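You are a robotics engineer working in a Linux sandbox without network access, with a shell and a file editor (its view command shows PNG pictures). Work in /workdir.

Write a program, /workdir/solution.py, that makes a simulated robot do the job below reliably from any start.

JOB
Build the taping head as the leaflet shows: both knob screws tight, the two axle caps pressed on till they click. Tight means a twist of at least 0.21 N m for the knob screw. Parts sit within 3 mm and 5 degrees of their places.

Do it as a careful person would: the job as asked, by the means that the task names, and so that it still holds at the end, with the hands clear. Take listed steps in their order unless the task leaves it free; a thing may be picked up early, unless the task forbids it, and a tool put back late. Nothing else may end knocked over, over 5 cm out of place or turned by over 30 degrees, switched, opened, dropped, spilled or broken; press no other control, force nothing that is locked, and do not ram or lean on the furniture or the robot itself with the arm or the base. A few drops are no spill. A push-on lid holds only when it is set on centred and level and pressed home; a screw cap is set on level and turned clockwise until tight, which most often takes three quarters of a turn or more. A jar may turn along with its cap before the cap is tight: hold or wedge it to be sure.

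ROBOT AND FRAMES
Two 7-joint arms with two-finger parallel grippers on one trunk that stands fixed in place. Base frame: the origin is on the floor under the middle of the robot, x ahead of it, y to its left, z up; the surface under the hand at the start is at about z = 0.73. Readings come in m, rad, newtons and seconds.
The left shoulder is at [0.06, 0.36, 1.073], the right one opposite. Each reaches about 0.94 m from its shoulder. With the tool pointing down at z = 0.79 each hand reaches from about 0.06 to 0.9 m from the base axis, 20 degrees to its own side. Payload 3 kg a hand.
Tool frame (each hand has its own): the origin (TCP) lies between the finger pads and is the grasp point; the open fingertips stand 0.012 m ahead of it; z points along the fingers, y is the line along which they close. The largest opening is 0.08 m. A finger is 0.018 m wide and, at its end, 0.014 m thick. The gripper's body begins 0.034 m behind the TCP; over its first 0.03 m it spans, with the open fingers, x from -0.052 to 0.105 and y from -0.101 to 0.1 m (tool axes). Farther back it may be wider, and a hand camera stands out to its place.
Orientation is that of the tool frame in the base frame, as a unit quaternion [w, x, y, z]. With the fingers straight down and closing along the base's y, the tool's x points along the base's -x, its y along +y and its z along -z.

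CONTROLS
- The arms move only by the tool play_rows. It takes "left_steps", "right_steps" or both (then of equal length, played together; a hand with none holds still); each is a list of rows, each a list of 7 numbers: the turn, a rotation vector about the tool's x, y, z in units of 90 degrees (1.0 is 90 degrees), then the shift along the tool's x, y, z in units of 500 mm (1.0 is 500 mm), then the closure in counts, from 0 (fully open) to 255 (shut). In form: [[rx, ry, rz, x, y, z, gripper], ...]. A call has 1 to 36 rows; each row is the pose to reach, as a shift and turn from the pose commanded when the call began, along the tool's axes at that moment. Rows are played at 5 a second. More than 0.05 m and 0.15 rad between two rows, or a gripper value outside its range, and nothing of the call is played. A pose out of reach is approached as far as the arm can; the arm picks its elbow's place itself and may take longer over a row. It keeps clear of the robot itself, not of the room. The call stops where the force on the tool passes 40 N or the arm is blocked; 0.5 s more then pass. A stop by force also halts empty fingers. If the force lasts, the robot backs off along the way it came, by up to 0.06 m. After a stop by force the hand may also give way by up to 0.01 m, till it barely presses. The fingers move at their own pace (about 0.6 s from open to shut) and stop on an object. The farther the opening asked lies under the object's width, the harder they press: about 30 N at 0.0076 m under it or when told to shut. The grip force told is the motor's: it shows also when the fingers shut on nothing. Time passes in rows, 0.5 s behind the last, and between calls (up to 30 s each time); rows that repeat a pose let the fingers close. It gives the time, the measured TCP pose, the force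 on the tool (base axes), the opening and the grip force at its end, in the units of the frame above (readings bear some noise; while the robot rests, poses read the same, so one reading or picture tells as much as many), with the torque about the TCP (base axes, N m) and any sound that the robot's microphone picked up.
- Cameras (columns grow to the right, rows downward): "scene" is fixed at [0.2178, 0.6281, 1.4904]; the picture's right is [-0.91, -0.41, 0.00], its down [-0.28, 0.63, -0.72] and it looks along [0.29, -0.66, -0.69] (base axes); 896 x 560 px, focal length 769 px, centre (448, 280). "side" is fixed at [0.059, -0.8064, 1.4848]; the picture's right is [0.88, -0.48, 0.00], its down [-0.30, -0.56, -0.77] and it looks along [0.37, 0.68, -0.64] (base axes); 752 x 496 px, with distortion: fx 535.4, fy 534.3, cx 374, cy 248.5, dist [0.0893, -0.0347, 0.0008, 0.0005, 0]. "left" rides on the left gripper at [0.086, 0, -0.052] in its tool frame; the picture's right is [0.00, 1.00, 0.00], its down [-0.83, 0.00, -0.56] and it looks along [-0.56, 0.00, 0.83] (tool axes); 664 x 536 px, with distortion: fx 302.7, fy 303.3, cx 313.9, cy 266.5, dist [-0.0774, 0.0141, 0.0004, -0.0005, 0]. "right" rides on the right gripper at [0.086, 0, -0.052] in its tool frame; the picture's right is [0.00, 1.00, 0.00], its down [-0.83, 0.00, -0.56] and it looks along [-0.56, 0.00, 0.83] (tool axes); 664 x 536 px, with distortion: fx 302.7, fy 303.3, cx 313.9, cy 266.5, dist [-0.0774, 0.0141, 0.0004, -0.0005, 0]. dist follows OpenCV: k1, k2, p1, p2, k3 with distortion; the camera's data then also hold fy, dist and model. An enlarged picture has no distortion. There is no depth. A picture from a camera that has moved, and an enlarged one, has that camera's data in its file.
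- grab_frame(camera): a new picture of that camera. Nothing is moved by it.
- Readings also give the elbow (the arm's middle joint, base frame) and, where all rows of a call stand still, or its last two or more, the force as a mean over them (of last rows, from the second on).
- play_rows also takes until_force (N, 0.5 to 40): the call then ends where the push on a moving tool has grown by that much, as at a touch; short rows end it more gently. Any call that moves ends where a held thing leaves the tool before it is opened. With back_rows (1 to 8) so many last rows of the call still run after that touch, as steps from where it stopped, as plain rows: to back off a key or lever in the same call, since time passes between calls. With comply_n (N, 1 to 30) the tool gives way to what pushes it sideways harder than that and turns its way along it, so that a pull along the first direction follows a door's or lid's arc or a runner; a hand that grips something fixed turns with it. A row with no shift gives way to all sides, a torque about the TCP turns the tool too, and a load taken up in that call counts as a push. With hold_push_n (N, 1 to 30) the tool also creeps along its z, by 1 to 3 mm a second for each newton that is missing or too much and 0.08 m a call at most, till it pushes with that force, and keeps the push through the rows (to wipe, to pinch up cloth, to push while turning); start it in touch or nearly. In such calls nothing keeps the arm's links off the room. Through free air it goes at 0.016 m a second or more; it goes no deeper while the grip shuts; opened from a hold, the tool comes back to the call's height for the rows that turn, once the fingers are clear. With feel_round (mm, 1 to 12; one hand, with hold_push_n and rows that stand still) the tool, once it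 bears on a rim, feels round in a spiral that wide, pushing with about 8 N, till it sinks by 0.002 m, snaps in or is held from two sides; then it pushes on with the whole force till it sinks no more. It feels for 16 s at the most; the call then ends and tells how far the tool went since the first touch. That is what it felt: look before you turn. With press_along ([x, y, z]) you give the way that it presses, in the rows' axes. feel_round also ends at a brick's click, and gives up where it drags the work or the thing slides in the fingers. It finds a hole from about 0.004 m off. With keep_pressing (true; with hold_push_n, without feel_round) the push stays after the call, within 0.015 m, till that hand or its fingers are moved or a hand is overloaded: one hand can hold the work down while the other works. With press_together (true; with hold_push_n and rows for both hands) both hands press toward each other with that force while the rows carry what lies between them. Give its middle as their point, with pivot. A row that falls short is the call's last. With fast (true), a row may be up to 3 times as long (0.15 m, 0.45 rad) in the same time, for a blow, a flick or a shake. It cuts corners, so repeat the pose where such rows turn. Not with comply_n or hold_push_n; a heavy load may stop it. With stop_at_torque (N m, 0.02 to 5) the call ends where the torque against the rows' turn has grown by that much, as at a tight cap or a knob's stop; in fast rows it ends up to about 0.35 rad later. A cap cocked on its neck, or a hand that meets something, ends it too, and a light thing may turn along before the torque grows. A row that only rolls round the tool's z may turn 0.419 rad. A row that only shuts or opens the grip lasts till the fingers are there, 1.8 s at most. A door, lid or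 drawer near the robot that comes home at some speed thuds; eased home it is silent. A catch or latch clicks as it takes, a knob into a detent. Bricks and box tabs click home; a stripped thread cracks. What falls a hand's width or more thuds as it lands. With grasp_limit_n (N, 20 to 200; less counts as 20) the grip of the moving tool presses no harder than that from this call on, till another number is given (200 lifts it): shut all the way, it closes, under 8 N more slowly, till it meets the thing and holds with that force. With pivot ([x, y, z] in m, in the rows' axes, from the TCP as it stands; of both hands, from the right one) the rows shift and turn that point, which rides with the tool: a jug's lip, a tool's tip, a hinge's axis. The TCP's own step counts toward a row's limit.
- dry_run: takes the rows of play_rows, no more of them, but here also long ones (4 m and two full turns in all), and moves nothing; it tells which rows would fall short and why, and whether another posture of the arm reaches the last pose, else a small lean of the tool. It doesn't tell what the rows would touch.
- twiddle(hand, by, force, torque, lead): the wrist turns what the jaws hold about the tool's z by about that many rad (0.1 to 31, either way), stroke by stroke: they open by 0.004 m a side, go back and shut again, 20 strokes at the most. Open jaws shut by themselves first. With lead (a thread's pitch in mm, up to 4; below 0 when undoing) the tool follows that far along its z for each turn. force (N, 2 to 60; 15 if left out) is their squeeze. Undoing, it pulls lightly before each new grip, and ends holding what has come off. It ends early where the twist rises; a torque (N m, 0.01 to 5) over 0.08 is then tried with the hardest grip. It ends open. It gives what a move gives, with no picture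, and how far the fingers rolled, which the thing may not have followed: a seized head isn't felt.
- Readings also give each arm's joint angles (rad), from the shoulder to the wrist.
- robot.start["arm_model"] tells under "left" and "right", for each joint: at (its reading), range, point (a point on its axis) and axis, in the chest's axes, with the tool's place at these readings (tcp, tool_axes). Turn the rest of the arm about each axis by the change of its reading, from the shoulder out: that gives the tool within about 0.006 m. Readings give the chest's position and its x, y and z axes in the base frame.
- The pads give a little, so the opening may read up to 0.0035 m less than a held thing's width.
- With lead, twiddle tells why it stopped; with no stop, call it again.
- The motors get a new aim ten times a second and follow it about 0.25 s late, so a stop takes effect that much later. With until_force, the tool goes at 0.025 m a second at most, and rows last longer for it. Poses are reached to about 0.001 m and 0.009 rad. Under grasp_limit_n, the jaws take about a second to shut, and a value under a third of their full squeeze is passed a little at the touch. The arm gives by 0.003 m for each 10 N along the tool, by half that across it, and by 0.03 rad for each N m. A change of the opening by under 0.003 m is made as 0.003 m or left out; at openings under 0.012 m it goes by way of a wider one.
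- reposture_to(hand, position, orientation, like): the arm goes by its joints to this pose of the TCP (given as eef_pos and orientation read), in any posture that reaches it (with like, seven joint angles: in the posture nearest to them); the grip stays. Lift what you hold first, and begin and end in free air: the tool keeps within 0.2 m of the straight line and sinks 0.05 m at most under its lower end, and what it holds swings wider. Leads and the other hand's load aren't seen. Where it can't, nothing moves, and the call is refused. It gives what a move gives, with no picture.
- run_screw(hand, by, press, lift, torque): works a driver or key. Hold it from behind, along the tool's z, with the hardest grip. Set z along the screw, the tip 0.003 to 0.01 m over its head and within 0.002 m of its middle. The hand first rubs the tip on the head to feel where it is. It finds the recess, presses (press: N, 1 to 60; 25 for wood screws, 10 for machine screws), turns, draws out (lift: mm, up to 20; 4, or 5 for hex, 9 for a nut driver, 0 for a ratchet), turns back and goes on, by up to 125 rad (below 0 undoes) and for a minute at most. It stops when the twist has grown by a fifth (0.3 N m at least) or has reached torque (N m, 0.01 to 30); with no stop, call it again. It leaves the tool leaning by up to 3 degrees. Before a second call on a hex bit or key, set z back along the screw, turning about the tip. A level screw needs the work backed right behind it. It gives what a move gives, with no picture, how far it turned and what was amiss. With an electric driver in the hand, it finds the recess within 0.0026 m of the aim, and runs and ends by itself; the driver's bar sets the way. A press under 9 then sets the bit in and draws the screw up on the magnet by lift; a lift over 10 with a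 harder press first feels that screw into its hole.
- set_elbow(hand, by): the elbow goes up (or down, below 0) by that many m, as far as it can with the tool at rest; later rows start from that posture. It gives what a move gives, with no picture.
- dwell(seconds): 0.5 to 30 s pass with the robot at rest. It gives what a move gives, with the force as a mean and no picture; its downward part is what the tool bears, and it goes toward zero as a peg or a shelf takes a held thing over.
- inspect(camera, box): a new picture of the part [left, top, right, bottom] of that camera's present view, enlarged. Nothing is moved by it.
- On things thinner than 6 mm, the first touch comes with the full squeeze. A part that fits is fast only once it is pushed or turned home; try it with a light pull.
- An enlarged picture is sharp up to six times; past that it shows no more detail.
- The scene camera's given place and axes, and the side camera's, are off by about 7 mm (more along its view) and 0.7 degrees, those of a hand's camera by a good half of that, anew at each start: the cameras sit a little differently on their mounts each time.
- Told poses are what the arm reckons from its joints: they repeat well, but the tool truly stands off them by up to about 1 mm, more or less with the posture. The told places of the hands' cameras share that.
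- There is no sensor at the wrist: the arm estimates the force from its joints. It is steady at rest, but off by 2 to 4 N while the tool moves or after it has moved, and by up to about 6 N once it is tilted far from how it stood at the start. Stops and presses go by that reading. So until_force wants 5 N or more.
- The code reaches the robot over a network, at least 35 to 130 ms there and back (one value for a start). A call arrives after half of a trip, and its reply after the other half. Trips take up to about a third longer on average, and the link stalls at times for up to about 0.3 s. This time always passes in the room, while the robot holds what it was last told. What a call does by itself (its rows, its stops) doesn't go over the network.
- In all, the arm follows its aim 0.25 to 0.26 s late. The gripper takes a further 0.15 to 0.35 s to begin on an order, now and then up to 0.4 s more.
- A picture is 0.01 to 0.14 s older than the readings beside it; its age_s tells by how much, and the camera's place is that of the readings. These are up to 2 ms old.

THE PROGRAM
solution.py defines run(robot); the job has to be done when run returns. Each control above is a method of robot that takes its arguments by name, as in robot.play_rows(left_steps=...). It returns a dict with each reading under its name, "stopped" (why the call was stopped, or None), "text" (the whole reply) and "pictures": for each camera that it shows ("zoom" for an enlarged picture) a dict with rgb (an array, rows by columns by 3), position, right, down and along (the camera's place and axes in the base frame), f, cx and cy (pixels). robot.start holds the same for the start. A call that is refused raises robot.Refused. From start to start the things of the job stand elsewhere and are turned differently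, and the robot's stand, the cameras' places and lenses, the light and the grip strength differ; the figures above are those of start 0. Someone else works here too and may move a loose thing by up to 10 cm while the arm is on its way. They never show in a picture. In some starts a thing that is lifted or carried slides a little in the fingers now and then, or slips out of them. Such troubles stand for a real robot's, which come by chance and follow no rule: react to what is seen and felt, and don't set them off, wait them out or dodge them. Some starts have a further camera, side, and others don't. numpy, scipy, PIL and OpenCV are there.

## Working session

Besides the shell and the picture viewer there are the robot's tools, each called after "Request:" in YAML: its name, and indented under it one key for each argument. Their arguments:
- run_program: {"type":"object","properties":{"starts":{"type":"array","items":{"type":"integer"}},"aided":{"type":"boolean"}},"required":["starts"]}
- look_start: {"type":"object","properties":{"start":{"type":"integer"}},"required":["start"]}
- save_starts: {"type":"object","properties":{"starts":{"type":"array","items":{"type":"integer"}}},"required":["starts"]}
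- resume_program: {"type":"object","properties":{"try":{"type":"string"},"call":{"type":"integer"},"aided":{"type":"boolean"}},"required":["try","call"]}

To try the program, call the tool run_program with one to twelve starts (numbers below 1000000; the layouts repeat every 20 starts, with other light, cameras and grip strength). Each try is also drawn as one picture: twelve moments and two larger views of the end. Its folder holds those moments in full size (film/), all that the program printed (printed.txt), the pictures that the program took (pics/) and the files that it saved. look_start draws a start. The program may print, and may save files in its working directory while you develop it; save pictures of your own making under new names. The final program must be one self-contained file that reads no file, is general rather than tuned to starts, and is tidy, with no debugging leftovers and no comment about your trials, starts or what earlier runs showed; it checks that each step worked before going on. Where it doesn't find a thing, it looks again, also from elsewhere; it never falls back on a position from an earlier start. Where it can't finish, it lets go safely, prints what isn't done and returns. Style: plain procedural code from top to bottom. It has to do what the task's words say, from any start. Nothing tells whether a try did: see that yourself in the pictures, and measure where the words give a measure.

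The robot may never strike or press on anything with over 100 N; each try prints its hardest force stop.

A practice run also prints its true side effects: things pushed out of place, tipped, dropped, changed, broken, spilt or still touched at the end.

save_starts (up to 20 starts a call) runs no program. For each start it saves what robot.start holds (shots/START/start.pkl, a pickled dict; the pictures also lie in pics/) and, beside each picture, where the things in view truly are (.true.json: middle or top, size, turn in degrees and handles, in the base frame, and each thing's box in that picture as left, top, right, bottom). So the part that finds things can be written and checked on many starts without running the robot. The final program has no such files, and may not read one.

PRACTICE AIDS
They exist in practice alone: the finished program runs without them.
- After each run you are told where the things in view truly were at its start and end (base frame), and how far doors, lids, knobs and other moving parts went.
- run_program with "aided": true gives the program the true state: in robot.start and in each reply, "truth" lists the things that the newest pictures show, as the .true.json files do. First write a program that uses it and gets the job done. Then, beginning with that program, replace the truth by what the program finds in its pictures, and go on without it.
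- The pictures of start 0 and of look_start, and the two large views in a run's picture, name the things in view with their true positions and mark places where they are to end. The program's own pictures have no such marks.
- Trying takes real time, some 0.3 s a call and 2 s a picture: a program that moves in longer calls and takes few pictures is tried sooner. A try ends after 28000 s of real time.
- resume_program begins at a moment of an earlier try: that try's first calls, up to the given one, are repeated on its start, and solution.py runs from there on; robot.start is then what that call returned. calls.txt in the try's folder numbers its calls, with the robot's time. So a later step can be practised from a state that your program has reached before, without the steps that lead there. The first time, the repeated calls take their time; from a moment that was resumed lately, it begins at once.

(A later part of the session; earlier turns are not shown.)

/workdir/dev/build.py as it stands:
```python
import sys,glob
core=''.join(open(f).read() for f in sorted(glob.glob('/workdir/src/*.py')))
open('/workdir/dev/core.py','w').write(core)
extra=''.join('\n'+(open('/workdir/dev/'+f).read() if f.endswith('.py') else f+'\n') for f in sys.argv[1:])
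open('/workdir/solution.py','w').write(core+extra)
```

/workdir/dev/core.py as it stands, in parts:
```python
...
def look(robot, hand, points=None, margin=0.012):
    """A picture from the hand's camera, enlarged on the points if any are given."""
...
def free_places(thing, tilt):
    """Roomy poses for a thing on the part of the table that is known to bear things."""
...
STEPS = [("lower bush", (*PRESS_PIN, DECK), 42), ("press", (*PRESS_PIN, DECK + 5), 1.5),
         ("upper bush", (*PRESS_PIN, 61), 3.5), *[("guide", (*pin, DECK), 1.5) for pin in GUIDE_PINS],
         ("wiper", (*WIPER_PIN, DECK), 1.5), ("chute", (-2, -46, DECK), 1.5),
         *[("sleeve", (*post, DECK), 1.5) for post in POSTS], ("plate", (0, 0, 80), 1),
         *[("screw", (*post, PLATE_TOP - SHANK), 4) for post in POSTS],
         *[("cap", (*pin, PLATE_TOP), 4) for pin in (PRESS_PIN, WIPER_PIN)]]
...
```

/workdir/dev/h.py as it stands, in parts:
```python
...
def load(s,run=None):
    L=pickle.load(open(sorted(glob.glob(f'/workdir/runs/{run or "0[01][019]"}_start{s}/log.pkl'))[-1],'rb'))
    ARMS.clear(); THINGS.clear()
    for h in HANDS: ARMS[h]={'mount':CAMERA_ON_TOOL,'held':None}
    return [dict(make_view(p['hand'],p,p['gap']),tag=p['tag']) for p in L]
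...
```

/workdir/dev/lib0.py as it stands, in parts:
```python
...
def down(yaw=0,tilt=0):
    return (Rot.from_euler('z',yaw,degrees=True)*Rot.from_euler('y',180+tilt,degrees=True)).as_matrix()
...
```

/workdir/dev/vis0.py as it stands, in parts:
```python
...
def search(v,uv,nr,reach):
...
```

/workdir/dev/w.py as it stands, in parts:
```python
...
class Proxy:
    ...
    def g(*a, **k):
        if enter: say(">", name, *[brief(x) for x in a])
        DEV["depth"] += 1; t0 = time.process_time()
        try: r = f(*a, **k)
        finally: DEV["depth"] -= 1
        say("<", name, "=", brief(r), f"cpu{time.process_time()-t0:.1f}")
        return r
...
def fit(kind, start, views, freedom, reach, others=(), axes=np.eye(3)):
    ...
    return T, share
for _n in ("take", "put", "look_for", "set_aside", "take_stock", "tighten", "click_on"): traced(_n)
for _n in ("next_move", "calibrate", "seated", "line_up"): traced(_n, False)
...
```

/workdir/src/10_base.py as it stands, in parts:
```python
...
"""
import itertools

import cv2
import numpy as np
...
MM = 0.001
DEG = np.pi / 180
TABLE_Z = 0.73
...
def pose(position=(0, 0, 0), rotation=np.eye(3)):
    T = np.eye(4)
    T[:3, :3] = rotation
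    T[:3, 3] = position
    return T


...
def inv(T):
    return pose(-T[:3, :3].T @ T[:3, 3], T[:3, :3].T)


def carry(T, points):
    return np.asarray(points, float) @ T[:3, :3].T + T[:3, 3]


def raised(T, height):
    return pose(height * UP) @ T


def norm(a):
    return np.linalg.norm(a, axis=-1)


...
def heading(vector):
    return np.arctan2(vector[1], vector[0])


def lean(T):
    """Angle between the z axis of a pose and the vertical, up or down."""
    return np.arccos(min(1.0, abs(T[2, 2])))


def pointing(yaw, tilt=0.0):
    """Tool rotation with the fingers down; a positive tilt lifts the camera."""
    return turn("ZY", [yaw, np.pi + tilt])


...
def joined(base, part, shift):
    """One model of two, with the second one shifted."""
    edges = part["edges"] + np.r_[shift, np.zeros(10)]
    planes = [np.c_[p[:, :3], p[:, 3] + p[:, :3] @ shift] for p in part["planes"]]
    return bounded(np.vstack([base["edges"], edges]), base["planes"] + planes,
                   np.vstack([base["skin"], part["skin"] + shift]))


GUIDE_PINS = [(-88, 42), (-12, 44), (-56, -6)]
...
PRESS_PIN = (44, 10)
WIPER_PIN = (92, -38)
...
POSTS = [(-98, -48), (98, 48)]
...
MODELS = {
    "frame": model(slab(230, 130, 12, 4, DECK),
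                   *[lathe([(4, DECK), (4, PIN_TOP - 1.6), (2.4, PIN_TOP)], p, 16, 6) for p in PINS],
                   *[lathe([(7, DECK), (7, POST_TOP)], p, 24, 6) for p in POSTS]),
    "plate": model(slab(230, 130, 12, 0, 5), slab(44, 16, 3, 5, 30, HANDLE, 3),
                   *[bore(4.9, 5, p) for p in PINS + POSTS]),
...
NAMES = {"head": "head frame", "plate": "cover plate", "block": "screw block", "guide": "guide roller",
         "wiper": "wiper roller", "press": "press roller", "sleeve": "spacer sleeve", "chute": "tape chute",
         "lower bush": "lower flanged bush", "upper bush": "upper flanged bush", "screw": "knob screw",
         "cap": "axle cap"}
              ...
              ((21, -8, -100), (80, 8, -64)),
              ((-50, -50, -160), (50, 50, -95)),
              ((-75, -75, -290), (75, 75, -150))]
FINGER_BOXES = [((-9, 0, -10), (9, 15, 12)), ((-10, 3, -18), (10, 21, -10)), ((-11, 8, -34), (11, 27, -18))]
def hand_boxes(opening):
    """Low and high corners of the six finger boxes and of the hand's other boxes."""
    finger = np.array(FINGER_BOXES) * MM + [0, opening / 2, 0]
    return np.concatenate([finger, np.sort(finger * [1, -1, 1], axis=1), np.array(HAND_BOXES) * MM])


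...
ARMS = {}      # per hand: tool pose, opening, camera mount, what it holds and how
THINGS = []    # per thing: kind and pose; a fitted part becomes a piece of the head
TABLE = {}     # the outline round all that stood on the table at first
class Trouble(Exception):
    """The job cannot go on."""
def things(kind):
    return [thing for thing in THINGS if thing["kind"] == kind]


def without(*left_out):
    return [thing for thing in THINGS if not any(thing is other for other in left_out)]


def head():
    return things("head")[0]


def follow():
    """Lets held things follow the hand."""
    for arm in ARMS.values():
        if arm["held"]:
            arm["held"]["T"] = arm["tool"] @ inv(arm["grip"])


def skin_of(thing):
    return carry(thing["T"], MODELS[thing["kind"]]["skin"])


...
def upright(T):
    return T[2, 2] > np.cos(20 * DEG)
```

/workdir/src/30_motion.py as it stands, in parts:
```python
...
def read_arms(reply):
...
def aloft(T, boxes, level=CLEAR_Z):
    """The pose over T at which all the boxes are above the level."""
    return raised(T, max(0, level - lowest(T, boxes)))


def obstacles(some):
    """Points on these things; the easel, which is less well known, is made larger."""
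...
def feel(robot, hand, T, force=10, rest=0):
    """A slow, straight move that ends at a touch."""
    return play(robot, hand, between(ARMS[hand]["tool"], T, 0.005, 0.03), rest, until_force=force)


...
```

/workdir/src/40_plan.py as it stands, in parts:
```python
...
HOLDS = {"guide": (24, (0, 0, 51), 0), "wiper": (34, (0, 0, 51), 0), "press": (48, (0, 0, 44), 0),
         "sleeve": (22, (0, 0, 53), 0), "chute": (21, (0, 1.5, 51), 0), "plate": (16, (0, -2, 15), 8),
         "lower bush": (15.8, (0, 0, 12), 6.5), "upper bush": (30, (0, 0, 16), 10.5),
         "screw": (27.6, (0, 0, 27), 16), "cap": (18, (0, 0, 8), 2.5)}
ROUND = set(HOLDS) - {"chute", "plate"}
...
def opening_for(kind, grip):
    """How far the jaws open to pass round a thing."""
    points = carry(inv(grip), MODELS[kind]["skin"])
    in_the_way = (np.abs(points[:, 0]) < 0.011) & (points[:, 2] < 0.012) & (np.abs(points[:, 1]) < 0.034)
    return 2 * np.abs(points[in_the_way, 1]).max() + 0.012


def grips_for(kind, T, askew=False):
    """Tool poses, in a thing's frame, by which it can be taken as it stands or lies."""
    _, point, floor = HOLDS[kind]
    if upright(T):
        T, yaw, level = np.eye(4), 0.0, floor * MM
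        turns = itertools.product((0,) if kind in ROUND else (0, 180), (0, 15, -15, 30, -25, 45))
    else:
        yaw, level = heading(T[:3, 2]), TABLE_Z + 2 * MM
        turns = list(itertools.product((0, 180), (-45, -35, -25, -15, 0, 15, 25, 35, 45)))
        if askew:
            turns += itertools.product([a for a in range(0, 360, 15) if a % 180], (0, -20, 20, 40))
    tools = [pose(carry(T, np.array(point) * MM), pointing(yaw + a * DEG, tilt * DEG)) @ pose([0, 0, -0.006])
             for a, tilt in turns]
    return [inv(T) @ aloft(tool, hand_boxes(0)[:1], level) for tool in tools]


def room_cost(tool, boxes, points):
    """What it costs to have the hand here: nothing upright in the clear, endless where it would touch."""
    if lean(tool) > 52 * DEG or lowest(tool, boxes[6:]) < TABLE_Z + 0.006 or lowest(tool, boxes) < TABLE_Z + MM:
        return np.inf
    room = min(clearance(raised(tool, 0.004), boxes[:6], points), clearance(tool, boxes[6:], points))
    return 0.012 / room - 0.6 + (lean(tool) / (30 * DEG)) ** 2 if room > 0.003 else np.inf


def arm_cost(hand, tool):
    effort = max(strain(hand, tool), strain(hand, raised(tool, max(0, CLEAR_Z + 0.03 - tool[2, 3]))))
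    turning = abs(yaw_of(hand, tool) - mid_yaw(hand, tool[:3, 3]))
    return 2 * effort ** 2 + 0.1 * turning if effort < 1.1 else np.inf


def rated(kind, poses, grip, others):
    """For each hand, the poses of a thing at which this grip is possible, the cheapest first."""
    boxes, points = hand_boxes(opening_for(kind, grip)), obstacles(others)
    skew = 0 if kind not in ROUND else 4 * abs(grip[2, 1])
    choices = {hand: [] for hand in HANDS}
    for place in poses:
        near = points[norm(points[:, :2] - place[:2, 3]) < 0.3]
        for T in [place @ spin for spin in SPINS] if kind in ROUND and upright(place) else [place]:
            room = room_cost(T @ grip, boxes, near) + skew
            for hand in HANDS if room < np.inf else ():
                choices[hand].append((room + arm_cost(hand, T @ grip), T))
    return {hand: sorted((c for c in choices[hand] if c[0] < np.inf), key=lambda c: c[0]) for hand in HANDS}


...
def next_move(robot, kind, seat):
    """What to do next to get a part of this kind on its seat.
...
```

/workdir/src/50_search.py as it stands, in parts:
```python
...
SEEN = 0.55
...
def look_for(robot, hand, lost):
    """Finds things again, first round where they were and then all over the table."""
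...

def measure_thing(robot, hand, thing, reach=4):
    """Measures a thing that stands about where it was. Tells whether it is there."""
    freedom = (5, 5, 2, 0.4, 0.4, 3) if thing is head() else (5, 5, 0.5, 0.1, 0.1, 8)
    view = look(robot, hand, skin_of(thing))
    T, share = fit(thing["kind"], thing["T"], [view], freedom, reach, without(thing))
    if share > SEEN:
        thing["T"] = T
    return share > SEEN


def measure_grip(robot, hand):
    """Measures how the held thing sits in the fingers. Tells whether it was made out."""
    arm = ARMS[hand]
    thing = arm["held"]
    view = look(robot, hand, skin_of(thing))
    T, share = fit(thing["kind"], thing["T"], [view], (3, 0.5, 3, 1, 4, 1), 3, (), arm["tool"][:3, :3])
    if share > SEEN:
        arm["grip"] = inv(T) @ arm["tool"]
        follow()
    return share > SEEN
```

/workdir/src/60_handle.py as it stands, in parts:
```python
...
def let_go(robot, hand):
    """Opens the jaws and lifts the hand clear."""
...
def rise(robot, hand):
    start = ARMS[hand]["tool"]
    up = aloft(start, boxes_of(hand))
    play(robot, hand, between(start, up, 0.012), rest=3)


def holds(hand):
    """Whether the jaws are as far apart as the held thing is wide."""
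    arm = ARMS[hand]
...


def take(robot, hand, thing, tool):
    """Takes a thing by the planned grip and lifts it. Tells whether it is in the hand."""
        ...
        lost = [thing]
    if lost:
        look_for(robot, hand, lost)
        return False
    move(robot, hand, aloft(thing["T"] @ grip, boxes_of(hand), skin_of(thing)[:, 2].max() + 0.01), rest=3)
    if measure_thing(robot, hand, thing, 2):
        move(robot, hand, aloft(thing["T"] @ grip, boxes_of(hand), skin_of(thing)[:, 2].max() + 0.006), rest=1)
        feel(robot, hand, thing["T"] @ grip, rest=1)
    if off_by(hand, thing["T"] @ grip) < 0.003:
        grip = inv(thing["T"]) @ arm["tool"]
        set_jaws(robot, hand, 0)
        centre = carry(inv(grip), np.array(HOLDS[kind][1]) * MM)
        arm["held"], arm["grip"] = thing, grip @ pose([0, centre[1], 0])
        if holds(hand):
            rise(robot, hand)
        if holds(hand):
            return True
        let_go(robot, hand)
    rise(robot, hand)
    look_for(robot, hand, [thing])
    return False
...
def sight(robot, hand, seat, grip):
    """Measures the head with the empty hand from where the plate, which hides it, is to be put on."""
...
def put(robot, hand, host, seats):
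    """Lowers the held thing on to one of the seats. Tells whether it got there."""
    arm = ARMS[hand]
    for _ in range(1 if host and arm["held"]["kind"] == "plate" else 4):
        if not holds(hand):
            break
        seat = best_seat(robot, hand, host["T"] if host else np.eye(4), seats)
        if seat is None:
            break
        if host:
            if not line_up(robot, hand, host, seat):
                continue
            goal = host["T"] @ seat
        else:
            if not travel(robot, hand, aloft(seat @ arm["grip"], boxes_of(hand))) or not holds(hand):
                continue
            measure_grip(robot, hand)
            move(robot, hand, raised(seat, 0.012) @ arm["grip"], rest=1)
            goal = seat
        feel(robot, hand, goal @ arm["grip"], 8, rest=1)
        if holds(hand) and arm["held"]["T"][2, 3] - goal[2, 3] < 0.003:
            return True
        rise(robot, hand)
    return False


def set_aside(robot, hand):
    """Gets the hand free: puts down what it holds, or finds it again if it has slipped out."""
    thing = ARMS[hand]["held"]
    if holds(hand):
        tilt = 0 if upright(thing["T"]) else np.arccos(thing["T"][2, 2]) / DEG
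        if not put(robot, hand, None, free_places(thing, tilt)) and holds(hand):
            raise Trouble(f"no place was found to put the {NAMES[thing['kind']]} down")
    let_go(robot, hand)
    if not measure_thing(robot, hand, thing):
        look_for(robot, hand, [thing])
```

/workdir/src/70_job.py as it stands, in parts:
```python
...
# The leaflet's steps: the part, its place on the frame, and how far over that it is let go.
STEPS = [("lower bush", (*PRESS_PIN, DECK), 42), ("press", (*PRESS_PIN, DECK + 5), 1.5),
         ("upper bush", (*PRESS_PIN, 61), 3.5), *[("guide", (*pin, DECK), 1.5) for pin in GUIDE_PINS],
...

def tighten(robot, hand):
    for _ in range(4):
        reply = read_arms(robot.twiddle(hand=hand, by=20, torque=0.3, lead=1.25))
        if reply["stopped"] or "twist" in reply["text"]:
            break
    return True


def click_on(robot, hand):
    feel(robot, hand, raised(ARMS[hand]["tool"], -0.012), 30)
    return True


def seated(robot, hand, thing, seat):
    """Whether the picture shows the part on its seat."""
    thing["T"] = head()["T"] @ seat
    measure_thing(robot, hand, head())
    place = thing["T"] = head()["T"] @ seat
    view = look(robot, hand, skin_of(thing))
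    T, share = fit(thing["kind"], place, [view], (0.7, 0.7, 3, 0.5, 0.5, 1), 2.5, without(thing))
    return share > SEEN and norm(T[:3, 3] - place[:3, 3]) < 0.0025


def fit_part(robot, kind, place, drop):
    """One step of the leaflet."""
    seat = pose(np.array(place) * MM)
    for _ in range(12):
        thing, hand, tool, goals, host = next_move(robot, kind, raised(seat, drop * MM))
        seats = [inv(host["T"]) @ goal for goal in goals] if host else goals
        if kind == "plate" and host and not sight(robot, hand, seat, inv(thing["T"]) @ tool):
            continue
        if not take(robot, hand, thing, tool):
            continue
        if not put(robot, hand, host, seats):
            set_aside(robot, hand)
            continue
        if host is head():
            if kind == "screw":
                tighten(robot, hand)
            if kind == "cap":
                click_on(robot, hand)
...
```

View /workdir/runs/013_start0/film.png

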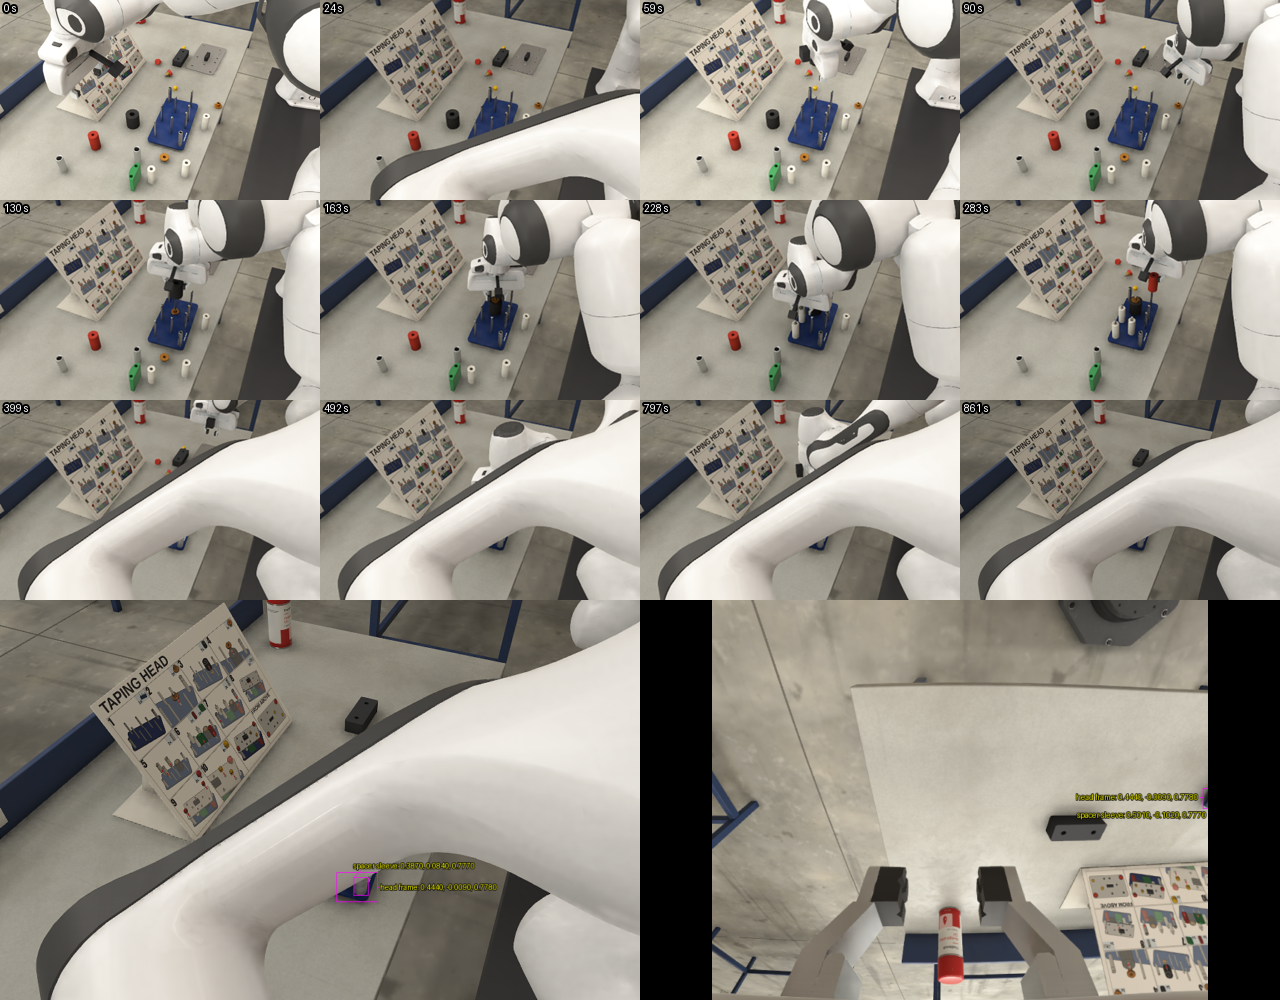

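```bash
cd /workdir && cat > solution.py <<'E'
def run(robot):
    def show(tag):
        r=robot.grab_frame(camera="right")
        print(tag,[{k:v for k,v in t.items() if k not in("box","size")} for t in r["truth"] if t["name"] in("knob screw","head frame") and t["centre"][2]>0.77])
    show("start")
    for tq in (0.15,0.21,0.3,0.4,0.5,0.7,1.0):
        r=robot.twiddle(hand="right",by=2,torque=tq,lead=1.25)
        print(tq,[l for l in r["text"].split("\n") if not l.startswith(("left","right","chest"))])
        show("  ")
E
```

```text
(no output)
```

Request:
resume_program:
  try: "013_start0"
  call: 445
  aided: true

```text
start 0: the program ran to its end; ended at 738 s after 15 calls; force stops 0; side effects: none; picture: runs/014_start0/film.png
truly, at the start (base frame, m): head frame middle [0.445, -0.008, 0.778], turned -85.0 degrees; spacer sleeve middle [0.491, 0.192, 0.764], turned -99.0 degrees; spacer sleeve middle [0.689, 0.316, 0.764], turned 137.0 degrees; guide roller middle [0.421, 0.236, 0.763], turned 148.0 degrees; guide roller middle [0.336, -0.032, 0.763], turned -83.0 degrees; guide roller middle [0.335, 0.174, 0.763], turned 112.0 degrees; wiper roller middle [0.649, 0.198, 0.763], turned -75.0 degrees; press roller middle [0.58, 0.057, 0.758], turned -97.0 degrees; flanged bush middle [0.321, -0.161, 0.739], turned 178.0 degrees; flanged bush middle [0.415, 0.152, 0.739], turned -76.0 degrees; tape chute middle [0.466, 0.263, 0.763], turned -85.0 degrees; cover plate middle [0.455, -0.454, 0.746], turned -92.0 degrees; knob screw middle [0.648, -0.326, 0.74], turned -102.0 degrees; knob screw middle [0.575, -0.257, 0.74], turned 71.0 degrees; axle cap middle [0.512, -0.185, 0.738], turned 26.0 degrees; axle cap middle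 [0.583, -0.485, 0.738], turned -34.0 degrees
truly, at the end (base frame, m): head frame middle [0.444, -0.009, 0.778], turned -84.0 degrees; spacer sleeve middle [0.386, 0.084, 0.777], turned -116.0 degrees; spacer sleeve middle [0.501, -0.102, 0.777], turned 96.0 degrees; guide roller middle [0.476, 0.083, 0.776], turned 63.0 degrees; guide roller middle [0.432, 0.046, 0.776], turned 30.0 degrees; guide roller middle [0.486, 0.008, 0.776], turned 109.0 degrees; wiper roller middle [0.415, -0.104, 0.776], turned -115.0 degrees; press roller middle [0.458, -0.051, 0.777], turned -43.0 degrees; flanged bush middle [0.458, -0.051, 0.801], turned -60.0 degrees; tape chute middle [0.399, -0.011, 0.776], turned -84.0 degrees; cover plate middle [0.443, -0.009, 0.826], turned -84.0 degrees; knob screw middle [0.386, 0.084, 0.821], turned -53.0 degrees; knob screw middle [0.575, -0.257, 0.74], turned 71.0 degrees; axle cap middle [0.512, -0.185, 0.738], turned 26.0 degrees; axle cap middle [0.583, -0.485, 0.738], turned -34.0 degrees
yaw': -84.0, 'tilt': 0, 'foot_top_z': [0.73, 0.825]}, {'name': 'knob screw', 'centre': [0.387, 0.084, 0.821], 'yaw': -29.0, 'tilt': 0, 'foot_top_z': [0.804, 0.839]}]
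0.15 ['time: 635.4', 'fingers rolled: 0.017', 'strokes: 2', 'stopped: the twist at the wrist rose to the torque asked for']
   [{'name': 'head frame', 'centre': [0.444, -0.008, 0.778], 'yaw': -84.0, 'tilt': 0, 'foot_top_z': [0.73, 0.825]}, {'name': 'knob screw', 'centre': [0.387, 0.084, 0.821], 'yaw': -30.0, 'tilt': 0, 'foot_top_z': [0.804, 0.839]}]
0.21 ['time: 648.1', 'fingers rolled: 0.0', 'strokes: 2', 'stopped: the twist at the wrist rose to the torque asked for']
   [{'name': 'head frame', 'centre': [0.444, -0.008, 0.778], 'yaw': -84.0, 'tilt': 0, 'foot_top_z': [0.73, 0.825]}, {'name': 'knob screw', 'centre': [0.387, 0.084, 0.821], 'yaw': -31.0, 'tilt': 0, 'foot_top_z': [0.804, 0.839]}]
0.3 ['time: 660.9', 'fingers rolled: 0.017', 'strokes: 2', 'stopped: the twist at the wrist rose to the torque asked for']
   [{'name': 'head frame', 'centre': [0.444, -0.008, 0.778], 'yaw': -84.0, 'tilt': 0, 'foot_top_z': [0.73, 0.825]}, {'name': 'knob screw', 'centre': [0.387, 0.084, 0.821], 'yaw': -35.0, 'tilt': 0, 'foot_top_z': [0.804, 0.839]}]
0.4 ['time: 674.2', 'fingers rolled: 0.017', 'strokes: 2', 'stopped: the twist at the wrist rose to the torque asked for']
   [{'name': 'head frame', 'centre': [0.444, -0.008, 0.778], 'yaw': -84.0, 'tilt': 0, 'foot_top_z': [0.73, 0.825]}, {'name': 'knob screw', 'centre': [0.387, 0.084, 0.821], 'yaw': -44.0, 'tilt': 0, 'foot_top_z': [0.804, 0.839]}]
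0.5 ['time: 698.8', 'fingers rolled: 1.92', 'strokes: 4', 'stopped: it turns too hard, or the strokes slip, at about 0.43 N m']
   [{'name': 'head frame', 'centre': [0.444, -0.008, 0.778], 'yaw': -84.0, 'tilt': 0, 'foot_top_z': [0.73, 0.825]}, {'name': 'knob screw', 'centre': [0.386, 0.084, 0.821], 'yaw': -51.0, 'tilt': 0, 'foot_top_z': [0.804, 0.839]}]
0.7 ['time: 715.7', 'fingers rolled: 2.007', 'strokes: 2']
   [{'name': 'head frame', 'centre': [0.444, -0.009, 0.778], 'yaw': -84.0, 'tilt': 0, 'foot_top_z': [0.73, 0.825]}, {'name': 'knob screw', 'centre': [0.386, 0.084, 0.821], 'yaw': -52.0, 'tilt': 0, 'foot_top_z': [0.804, 0.839]}]
1.0 ['time: 738.3', 'fingers rolled: 2.007', 'strokes: 2']
   [{'name': 'head frame', 'centre': [0.444, -0.009, 0.778], 'yaw': -84.0, 'tilt': 0, 'foot_top_z': [0.73, 0.825]}, {'name': 'knob screw', 'centre': [0.386, 0.084, 0.821], 'yaw': -53.0, 'tilt': 0, 'foot_top_z': [0.804, 0.839]}]
```

```bash
cd /workdir && python - <<'E'
p='src/10_base.py'; s=open(p).read()
s=s.replace("((-50, -50, -160), (50, 50, -95)),","((-46, -46, -160), (46, 46, -95)),").replace("((-75, -75, -290), (75, 75, -150))]","((-56, -56, -290), (56, 56, -150))]")
open(p,'w').write(s)
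p='src/40_plan.py'; s=open(p).read()
old=s[s.index("    _, point, floor = HOLDS[kind]"):s.index("def room_cost(")]
new='''    _, point, floor = HOLDS[kind]
    depths = [0.006]
    if upright(T):
        T, yaw, level = np.eye(4), 0.0, floor * MM
        turns = list(itertools.product((0,) if kind in ROUND else (0, 180), (0, 10, -10, 20, -20, 30, -30, 45, -45)))
        depths += [0.015] * (point[2] > 40)
    else:
        yaw, level = heading(T[:3, 2]), TABLE_Z + 2 * MM
        turns = list(itertools.product((0, 180), (-45, -35, -25, -15, 0, 15, 25, 35, 45)))
        if askew:
            turns += itertools.product([a for a in range(0, 360, 15) if a % 180], (0, -20, 20, 40))
    tools = [pose(carry(T, np.array(point) * MM), pointing(yaw + a * DEG, tilt * DEG)) @ pose([0, 0, -depth])
             for a, tilt in turns for depth in depths if not tilt or depth == depths[0]]
    return [inv(T) @ aloft(tool, hand_boxes(0)[:1], level) for tool in tools]


'''
s=s.replace(old,new)
s=s.replace('''    skew = 0 if kind not in ROUND else 4 * abs(grip[2, 1])
''','''    shallow = norm(grip[:3, 3] - np.array(HOLDS[kind][1]) * MM) > 0.014
    flaw = 0.7 * shallow + 6 * abs(grip[2, 1]) * (kind in ROUND)
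''').replace("near) + skew","near) + flaw")
open(p,'w').write(s)
E
cat > dev/t8.py <<'E'
from h import *
core.in_reach=lambda *a:True; core.make_room=lambda *a:None; core.off_by=lambda *a:1
def start(s):
    THINGS[:]=pickle.load(open(f'things_{s}.pkl','rb')); MODELS['head']=MODELS['frame']
    THINGS[0]['kind']='head'
    TABLE['outline']=cv2.convexHull(np.float32(obstacles(THINGS)[:,:2]))
def mount(t,S):
    MODELS['head']=joined(MODELS['head'],MODELS[t['kind']],S[:3,3]); THINGS[:]=without(t)
def sim(s,until=99):
    t0=time.time(); out=[]
    for k,place,drop in STEPS[:until]:
        S=pose(np.array(place)*MM)
        for i in range(6):
            try: t,h,tool,goals,host=next_move(None,k,raised(S,drop*MM))
            except Trouble: out.append(k.upper()+'!!'); mount(things(k)[0],S); break
            grip=inv(t['T'])@tool; c,g=rated(t['kind'],goals,grip,without(t))[h][0]
            c0=room_cost(tool,hand_boxes(opening_for(t['kind'],grip)),obstacles(without(t)))+arm_cost(h,tool)
            d=f"{t['kind']} {h[0]} {c0:.1f}+{c:.1f} t{lean(tool)/DEG:.0f}/{lean(g@grip)/DEG:.0f}"
            if abs(grip[2,1])>0.01: d+=f' skew{np.arcsin(abs(grip[2,1]))/DEG:.0f}'
            if host is head():
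                if c+c0>2.5: out.append(d)
                mount(t,S); break
            if host is None: out.append(d+f"->{g[:2,3]}")
            elif c+c0>5.5: out.append(d)
            t['T']=g
        else: out.append(k+' LOOP'); mount(things(k)[0],S)
    print(s,'; '.join(out),f'{time.time()-t0:.0f}s',flush=True)
if __name__=='__main__':
    for s in sys.argv[1].split(','): start(s); sim(s)
E
python dev/build.py && cd dev && (OMP_NUM_THREADS=1 python t8.py 21,22,23,24,25,26,27,28,29,30 > a.txt & OMP_NUM_THREADS=1 python t8.py 31,32,33,34,35,36,37,38,39,40 > b.txt; wait; cat a.txt b.txt)
```

```text
21 screw r 1.4+0.0 t0/0->[0.388 0.206]; cap r 2.0+1.0 t20/20 9s
22 chute l 1.8+1.0 t0/0; screw r 0.9+0.0 t0/0->[0.46  0.144]; screw r 1.4+4.3 t20/20 skew40->[0.306 0.148] 10s
23 guide l 0.0+0.0 t0/0->[0.7  0.36]; chute l 2.1+1.0 t0/0; screw l 1.4+0.7 t25/25->[0.56  0.196]; screw r 5.3+5.3 t20/20 skew52->[0.568 0.194] 12s
24  6s
25 upper bush r 1.2+1.6 t10/10; screw r 1.9+0.0 t0/0->[0.44  0.176] 7s
26 cap r 2.5+1.0 t20/20 6s
27 sleeve r 0.0+0.0 t0/0->[0.52 0.14] 9s
28 chute l 0.1+0.2 t10/10->[0.56 0.14]; cap l 1.9+1.0 t20/20 8s
29 chute r 0.0+3.3 t0/0 6s
30  6s
31 lower bush r 1.7+1.1 t20/20; screw r 2.8+1.9 t20/20 skew14->[0.432 0.174] 7s
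32 screw r 1.6+0.0 t0/0->[ 0.432 -0.334] 8s
33 chute l 0.0+0.1 t0/0->[0.54 0.36] 8s
34 screw l 0.7+3.2 t20/20 skew27->[0.406 0.228]; cap r 1.8+1.5 t30/30 8s
35 upper bush l 2.0+1.6 t10/10 6s
36 screw l 1.9+0.7 t25/25->[0.448 0.186] 8s
37 screw r 3.2+2.7 t25/41; cap r 3.1+1.0 t20/20 6s
38  6s
39 chute l 0.4+0.2 t10/10->[0.54 0.18]; screw r 2.2+3.7 t15/50; CAP!! 8s
40 upper bush l 1.4+1.6 t10/10; screw r 0.3+2.8 t0/0 skew27->[ 0.42  -0.296] 7s
```

```bash
cd /workdir && python - <<'E'
p='src/50_search.py'; s=open(p).read()
old=s[s.index("def measure_thing("):]
new='''def measure_thing(view, thing, reach=4):
    """Measures a thing that stands about where it was. Tells whether it is there."""
    freedom = (5, 5, 2, 0.2, 0.2, 3) if thing is head() else (5, 5, 0.5, 0.1, 0.1, 8)
    T, share = fit(thing["kind"], thing["T"], [view], freedom, reach, without(thing))
    if share > SEEN:
        thing["T"] = T
    return share > SEEN


def is_there(robot, hand, thing, reach=4):
    return measure_thing(look(robot, hand, skin_of(thing)), thing, reach)


def measure_grip(view):
    """Measures how the held thing sits in the fingers. Tells whether it was made out."""
    arm = ARMS[view["hand"]]
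    thing = arm["held"]
    T, share = fit(thing["kind"], thing["T"], [view], (3, 0.5, 3, 1, 4, 1), 3, (), arm["tool"][:3, :3])
    if share > SEEN:
        arm["grip"] = inv(T) @ arm["tool"]
        follow()
        view["load"] = thing, dict(thing)
    return share > SEEN
'''
s=s.replace(old,new)
open(p,'w').write(s)

p='src/60_handle.py'; s=open(p).read()
s=s.replace("measure_thing(robot, hand, ","is_there(robot, hand, ")
s=s.replace('''        measure_grip(robot, hand)
        if arm["held"]["kind"] != "plate" and not is_there(robot, hand, host):
''','''        view = look(robot, hand, np.vstack([skin_of(host), skin_of(arm["held"])]))
        measure_grip(view)
        if arm["held"]["kind"] != "plate" and not measure_thing(view, host):
''')
s=s.replace('''            measure_grip(robot, hand)
''','''            measure_grip(look(robot, hand, skin_of(arm["held"])))
''')
s=s.replace('''    """Lowers the held thing on to one of the seats. Tells whether it got there."""''','''    """Lowers the held thing on to one of the seats. Gives its pose there, or None."""''')
s=s.replace('''< 0.003:
            return True
        rise(robot, hand)
    return False
''','''< 0.003:
            return goal
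        rise(robot, hand)
    return None
''')
old=s[s.index("def set_aside("):]
new='''def leave(robot, hand, place):
    """Lets the held thing go at its place, or after it has slipped out, and sees where it is."""
    thing = ARMS[hand]["held"]
    let_go(robot, hand)
    if place is not None:
        thing["T"] = place
    if not is_there(robot, hand, thing, 8):
        look_for(robot, hand, [thing])


def set_aside(robot, hand):
    """Gets the hand free."""
    thing, place = ARMS[hand]["held"], None
    if holds(hand):
        tilt = 0 if upright(thing["T"]) else np.arccos(thing["T"][2, 2]) / DEG
        place = put(robot, hand, None, free_places(thing, tilt))
        if place is None and holds(hand):
            raise Trouble(f"no place was found to put the {NAMES[thing['kind']]} down")
    leave(robot, hand, place)
'''
s=s.replace(old,new)
open(p,'w').write(s)

p='src/70_job.py'; s=open(p).read()
old=s[s.index("def tighten("):s.index("def run(")]
new='''def tighten(robot, hand):
    """Turns the screw in until the twist has twice come up. Tells whether it did."""
    tight = 0
    for _ in range(5):
        why = read_arms(robot.twiddle(hand=hand, by=2 if tight else 31, torque=0.34, lead=1.25))["stopped"] or ""
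        slipped = re.search(r"about ([0-9.]+) N m", why)
        tight += "torque asked for" in why or bool(slipped) and float(slipped[1]) > 0.25
        if tight == 2:
            return True
    return False


def click_on(robot, hand):
    """Presses the cap down. Tells whether it was heard to snap on."""
    return "heard" in feel(robot, hand, raised(ARMS[hand]["tool"], -0.012), 30)["text"]


def seated(robot, hand, thing, seat):
    """Whether the picture shows the part on its seat."""
    thing["T"] = head()["T"] @ seat
    view = look(robot, hand, np.vstack([skin_of(head()), skin_of(thing)]))
    measure_thing(view, head())
    place = thing["T"] = head()["T"] @ seat
    T, share = fit(thing["kind"], place, [view], (0.7, 0.7, 3, 0.5, 0.5, 1), 2.5, without(thing))
    return share > SEEN and norm(T[:3, 3] - place[:3, 3]) < 0.0025


def fit_part(robot, kind, place, drop):
    """One step of the leaflet."""
    seat = pose(np.array(place) * MM)
    for _ in range(12):
        thing, hand, tool, goals, host = next_move(robot, kind, raised(seat, drop * MM))
        seats = [inv(host["T"]) @ goal for goal in goals] if host else goals
        if kind == "plate" and host and not sight(robot, hand, seat, inv(thing["T"]) @ tool):
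            continue
        if not take(robot, hand, thing, tool):
            continue
        place = put(robot, hand, host, seats)
        if place is None:
            set_aside(robot, hand)
        elif host is not head():
            leave(robot, hand, place)
        else:
            if kind == "screw":
                tighten(robot, hand)
            if kind == "cap":
                click_on(robot, hand)
            let_go(robot, hand)
            seated(robot, hand, thing, seat)
            MODELS["head"] = joined(MODELS["head"], MODELS[kind], seat[:3, 3])
            THINGS[:] = without(thing)
            return
    raise Trouble(f"the {NAMES[kind]} could not be fitted")


'''
s=s.replace(old,new)
old=s[s.index("STEPS = ["):s.index("def tighten(")]
new='''STEPS = [("lower bush", (*PRESS_PIN, 12.7), 42), ("press", (*PRESS_PIN, 17.7), 1),
         ("upper bush", (*PRESS_PIN, 61.7), 3), *[("guide", (*pin, 12.7), 1) for pin in GUIDE_PINS],
         ("wiper", (*WIPER_PIN, 12.7), 1), ("chute", (-2, -46, 12.3), 1),
         *[("sleeve", (*post, 12.5), 1) for post in POSTS], ("plate", (0, 0, 80.3), 0.5),
         *[("screw", (*post, 73.4), 4) for post in POSTS],
         *[("cap", (*pin, 86), 4) for pin in (PRESS_PIN, WIPER_PIN)]]


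'''
s=s.replace(old,new)
open(p,'w').write(s)
p='src/10_base.py'; s=open(p).read()
s=s.replace("import itertools\n","import itertools\nimport re\n")
open(p,'w').write(s)
p='dev/w.py'; s=open(p).read()
s=s.replace('"set_aside", ','"set_aside", "leave", ')
open(p,'w').write(s)
E
cat > dev/sum.py <<'E'
import sys,glob,re
for d in sorted(sum((glob.glob(f'/workdir/runs/{a}*') for a in sys.argv[1:]),[])):
    L=open(d+'/log.txt').read().split('\n'); print('#####',d.split('/')[-1],L[-2][:40], '|', open(d+'/printed.txt').read().strip().replace('\n',' / ')[:200])
    step=''; n=0
    for l in L:
        l=re.sub(r'the force on the tool changed by as much as was asked; the commanded pose now lies on the row.s line, as far along as the tool got','force',l)
        if '=====' in l: step=l.split('step ')[1]; continue
        m=re.search(r'share ([0-9.]+) n\d+ d\[([^]]*)\] r\[([^]]*)\]',l); show=False
        if m:
            sh=float(m[1]); dd=max(abs(float(x)) for x in m[2].split()); rr=[abs(float(x)) for x in m[3].split()]
            show= sh<0.7 or dd>(4 if 'measure_thing' in l else 1.8) or max(rr[:2])>2
            if 'gone' in l: show=sh<0.4
        elif re.search(r'= False|put = None|FAILED|REFUSED|look_for  |set_aside  |Error|File |dry |reposture',l): show=True
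        elif 'find' in l and step: show=True
        elif 'stopped' in l and 'twiddle' not in l and not ('screw' in step and 'force |' in l): show=True
        elif 'twiddle' in l and 'stopped' in l and 'torque asked' not in l: show=True
        elif 'heard' in l and 'snap' not in l: show=True
        if show:
            n+=1
            if n<=int(__import__('os').environ.get('N',25)): print(' ',step,'|',re.sub(r'\s+',' ',l)[:230])
    if n>25: print('  ...',n)
E
python dev/build.py w.py
```

```text
(no output)
```

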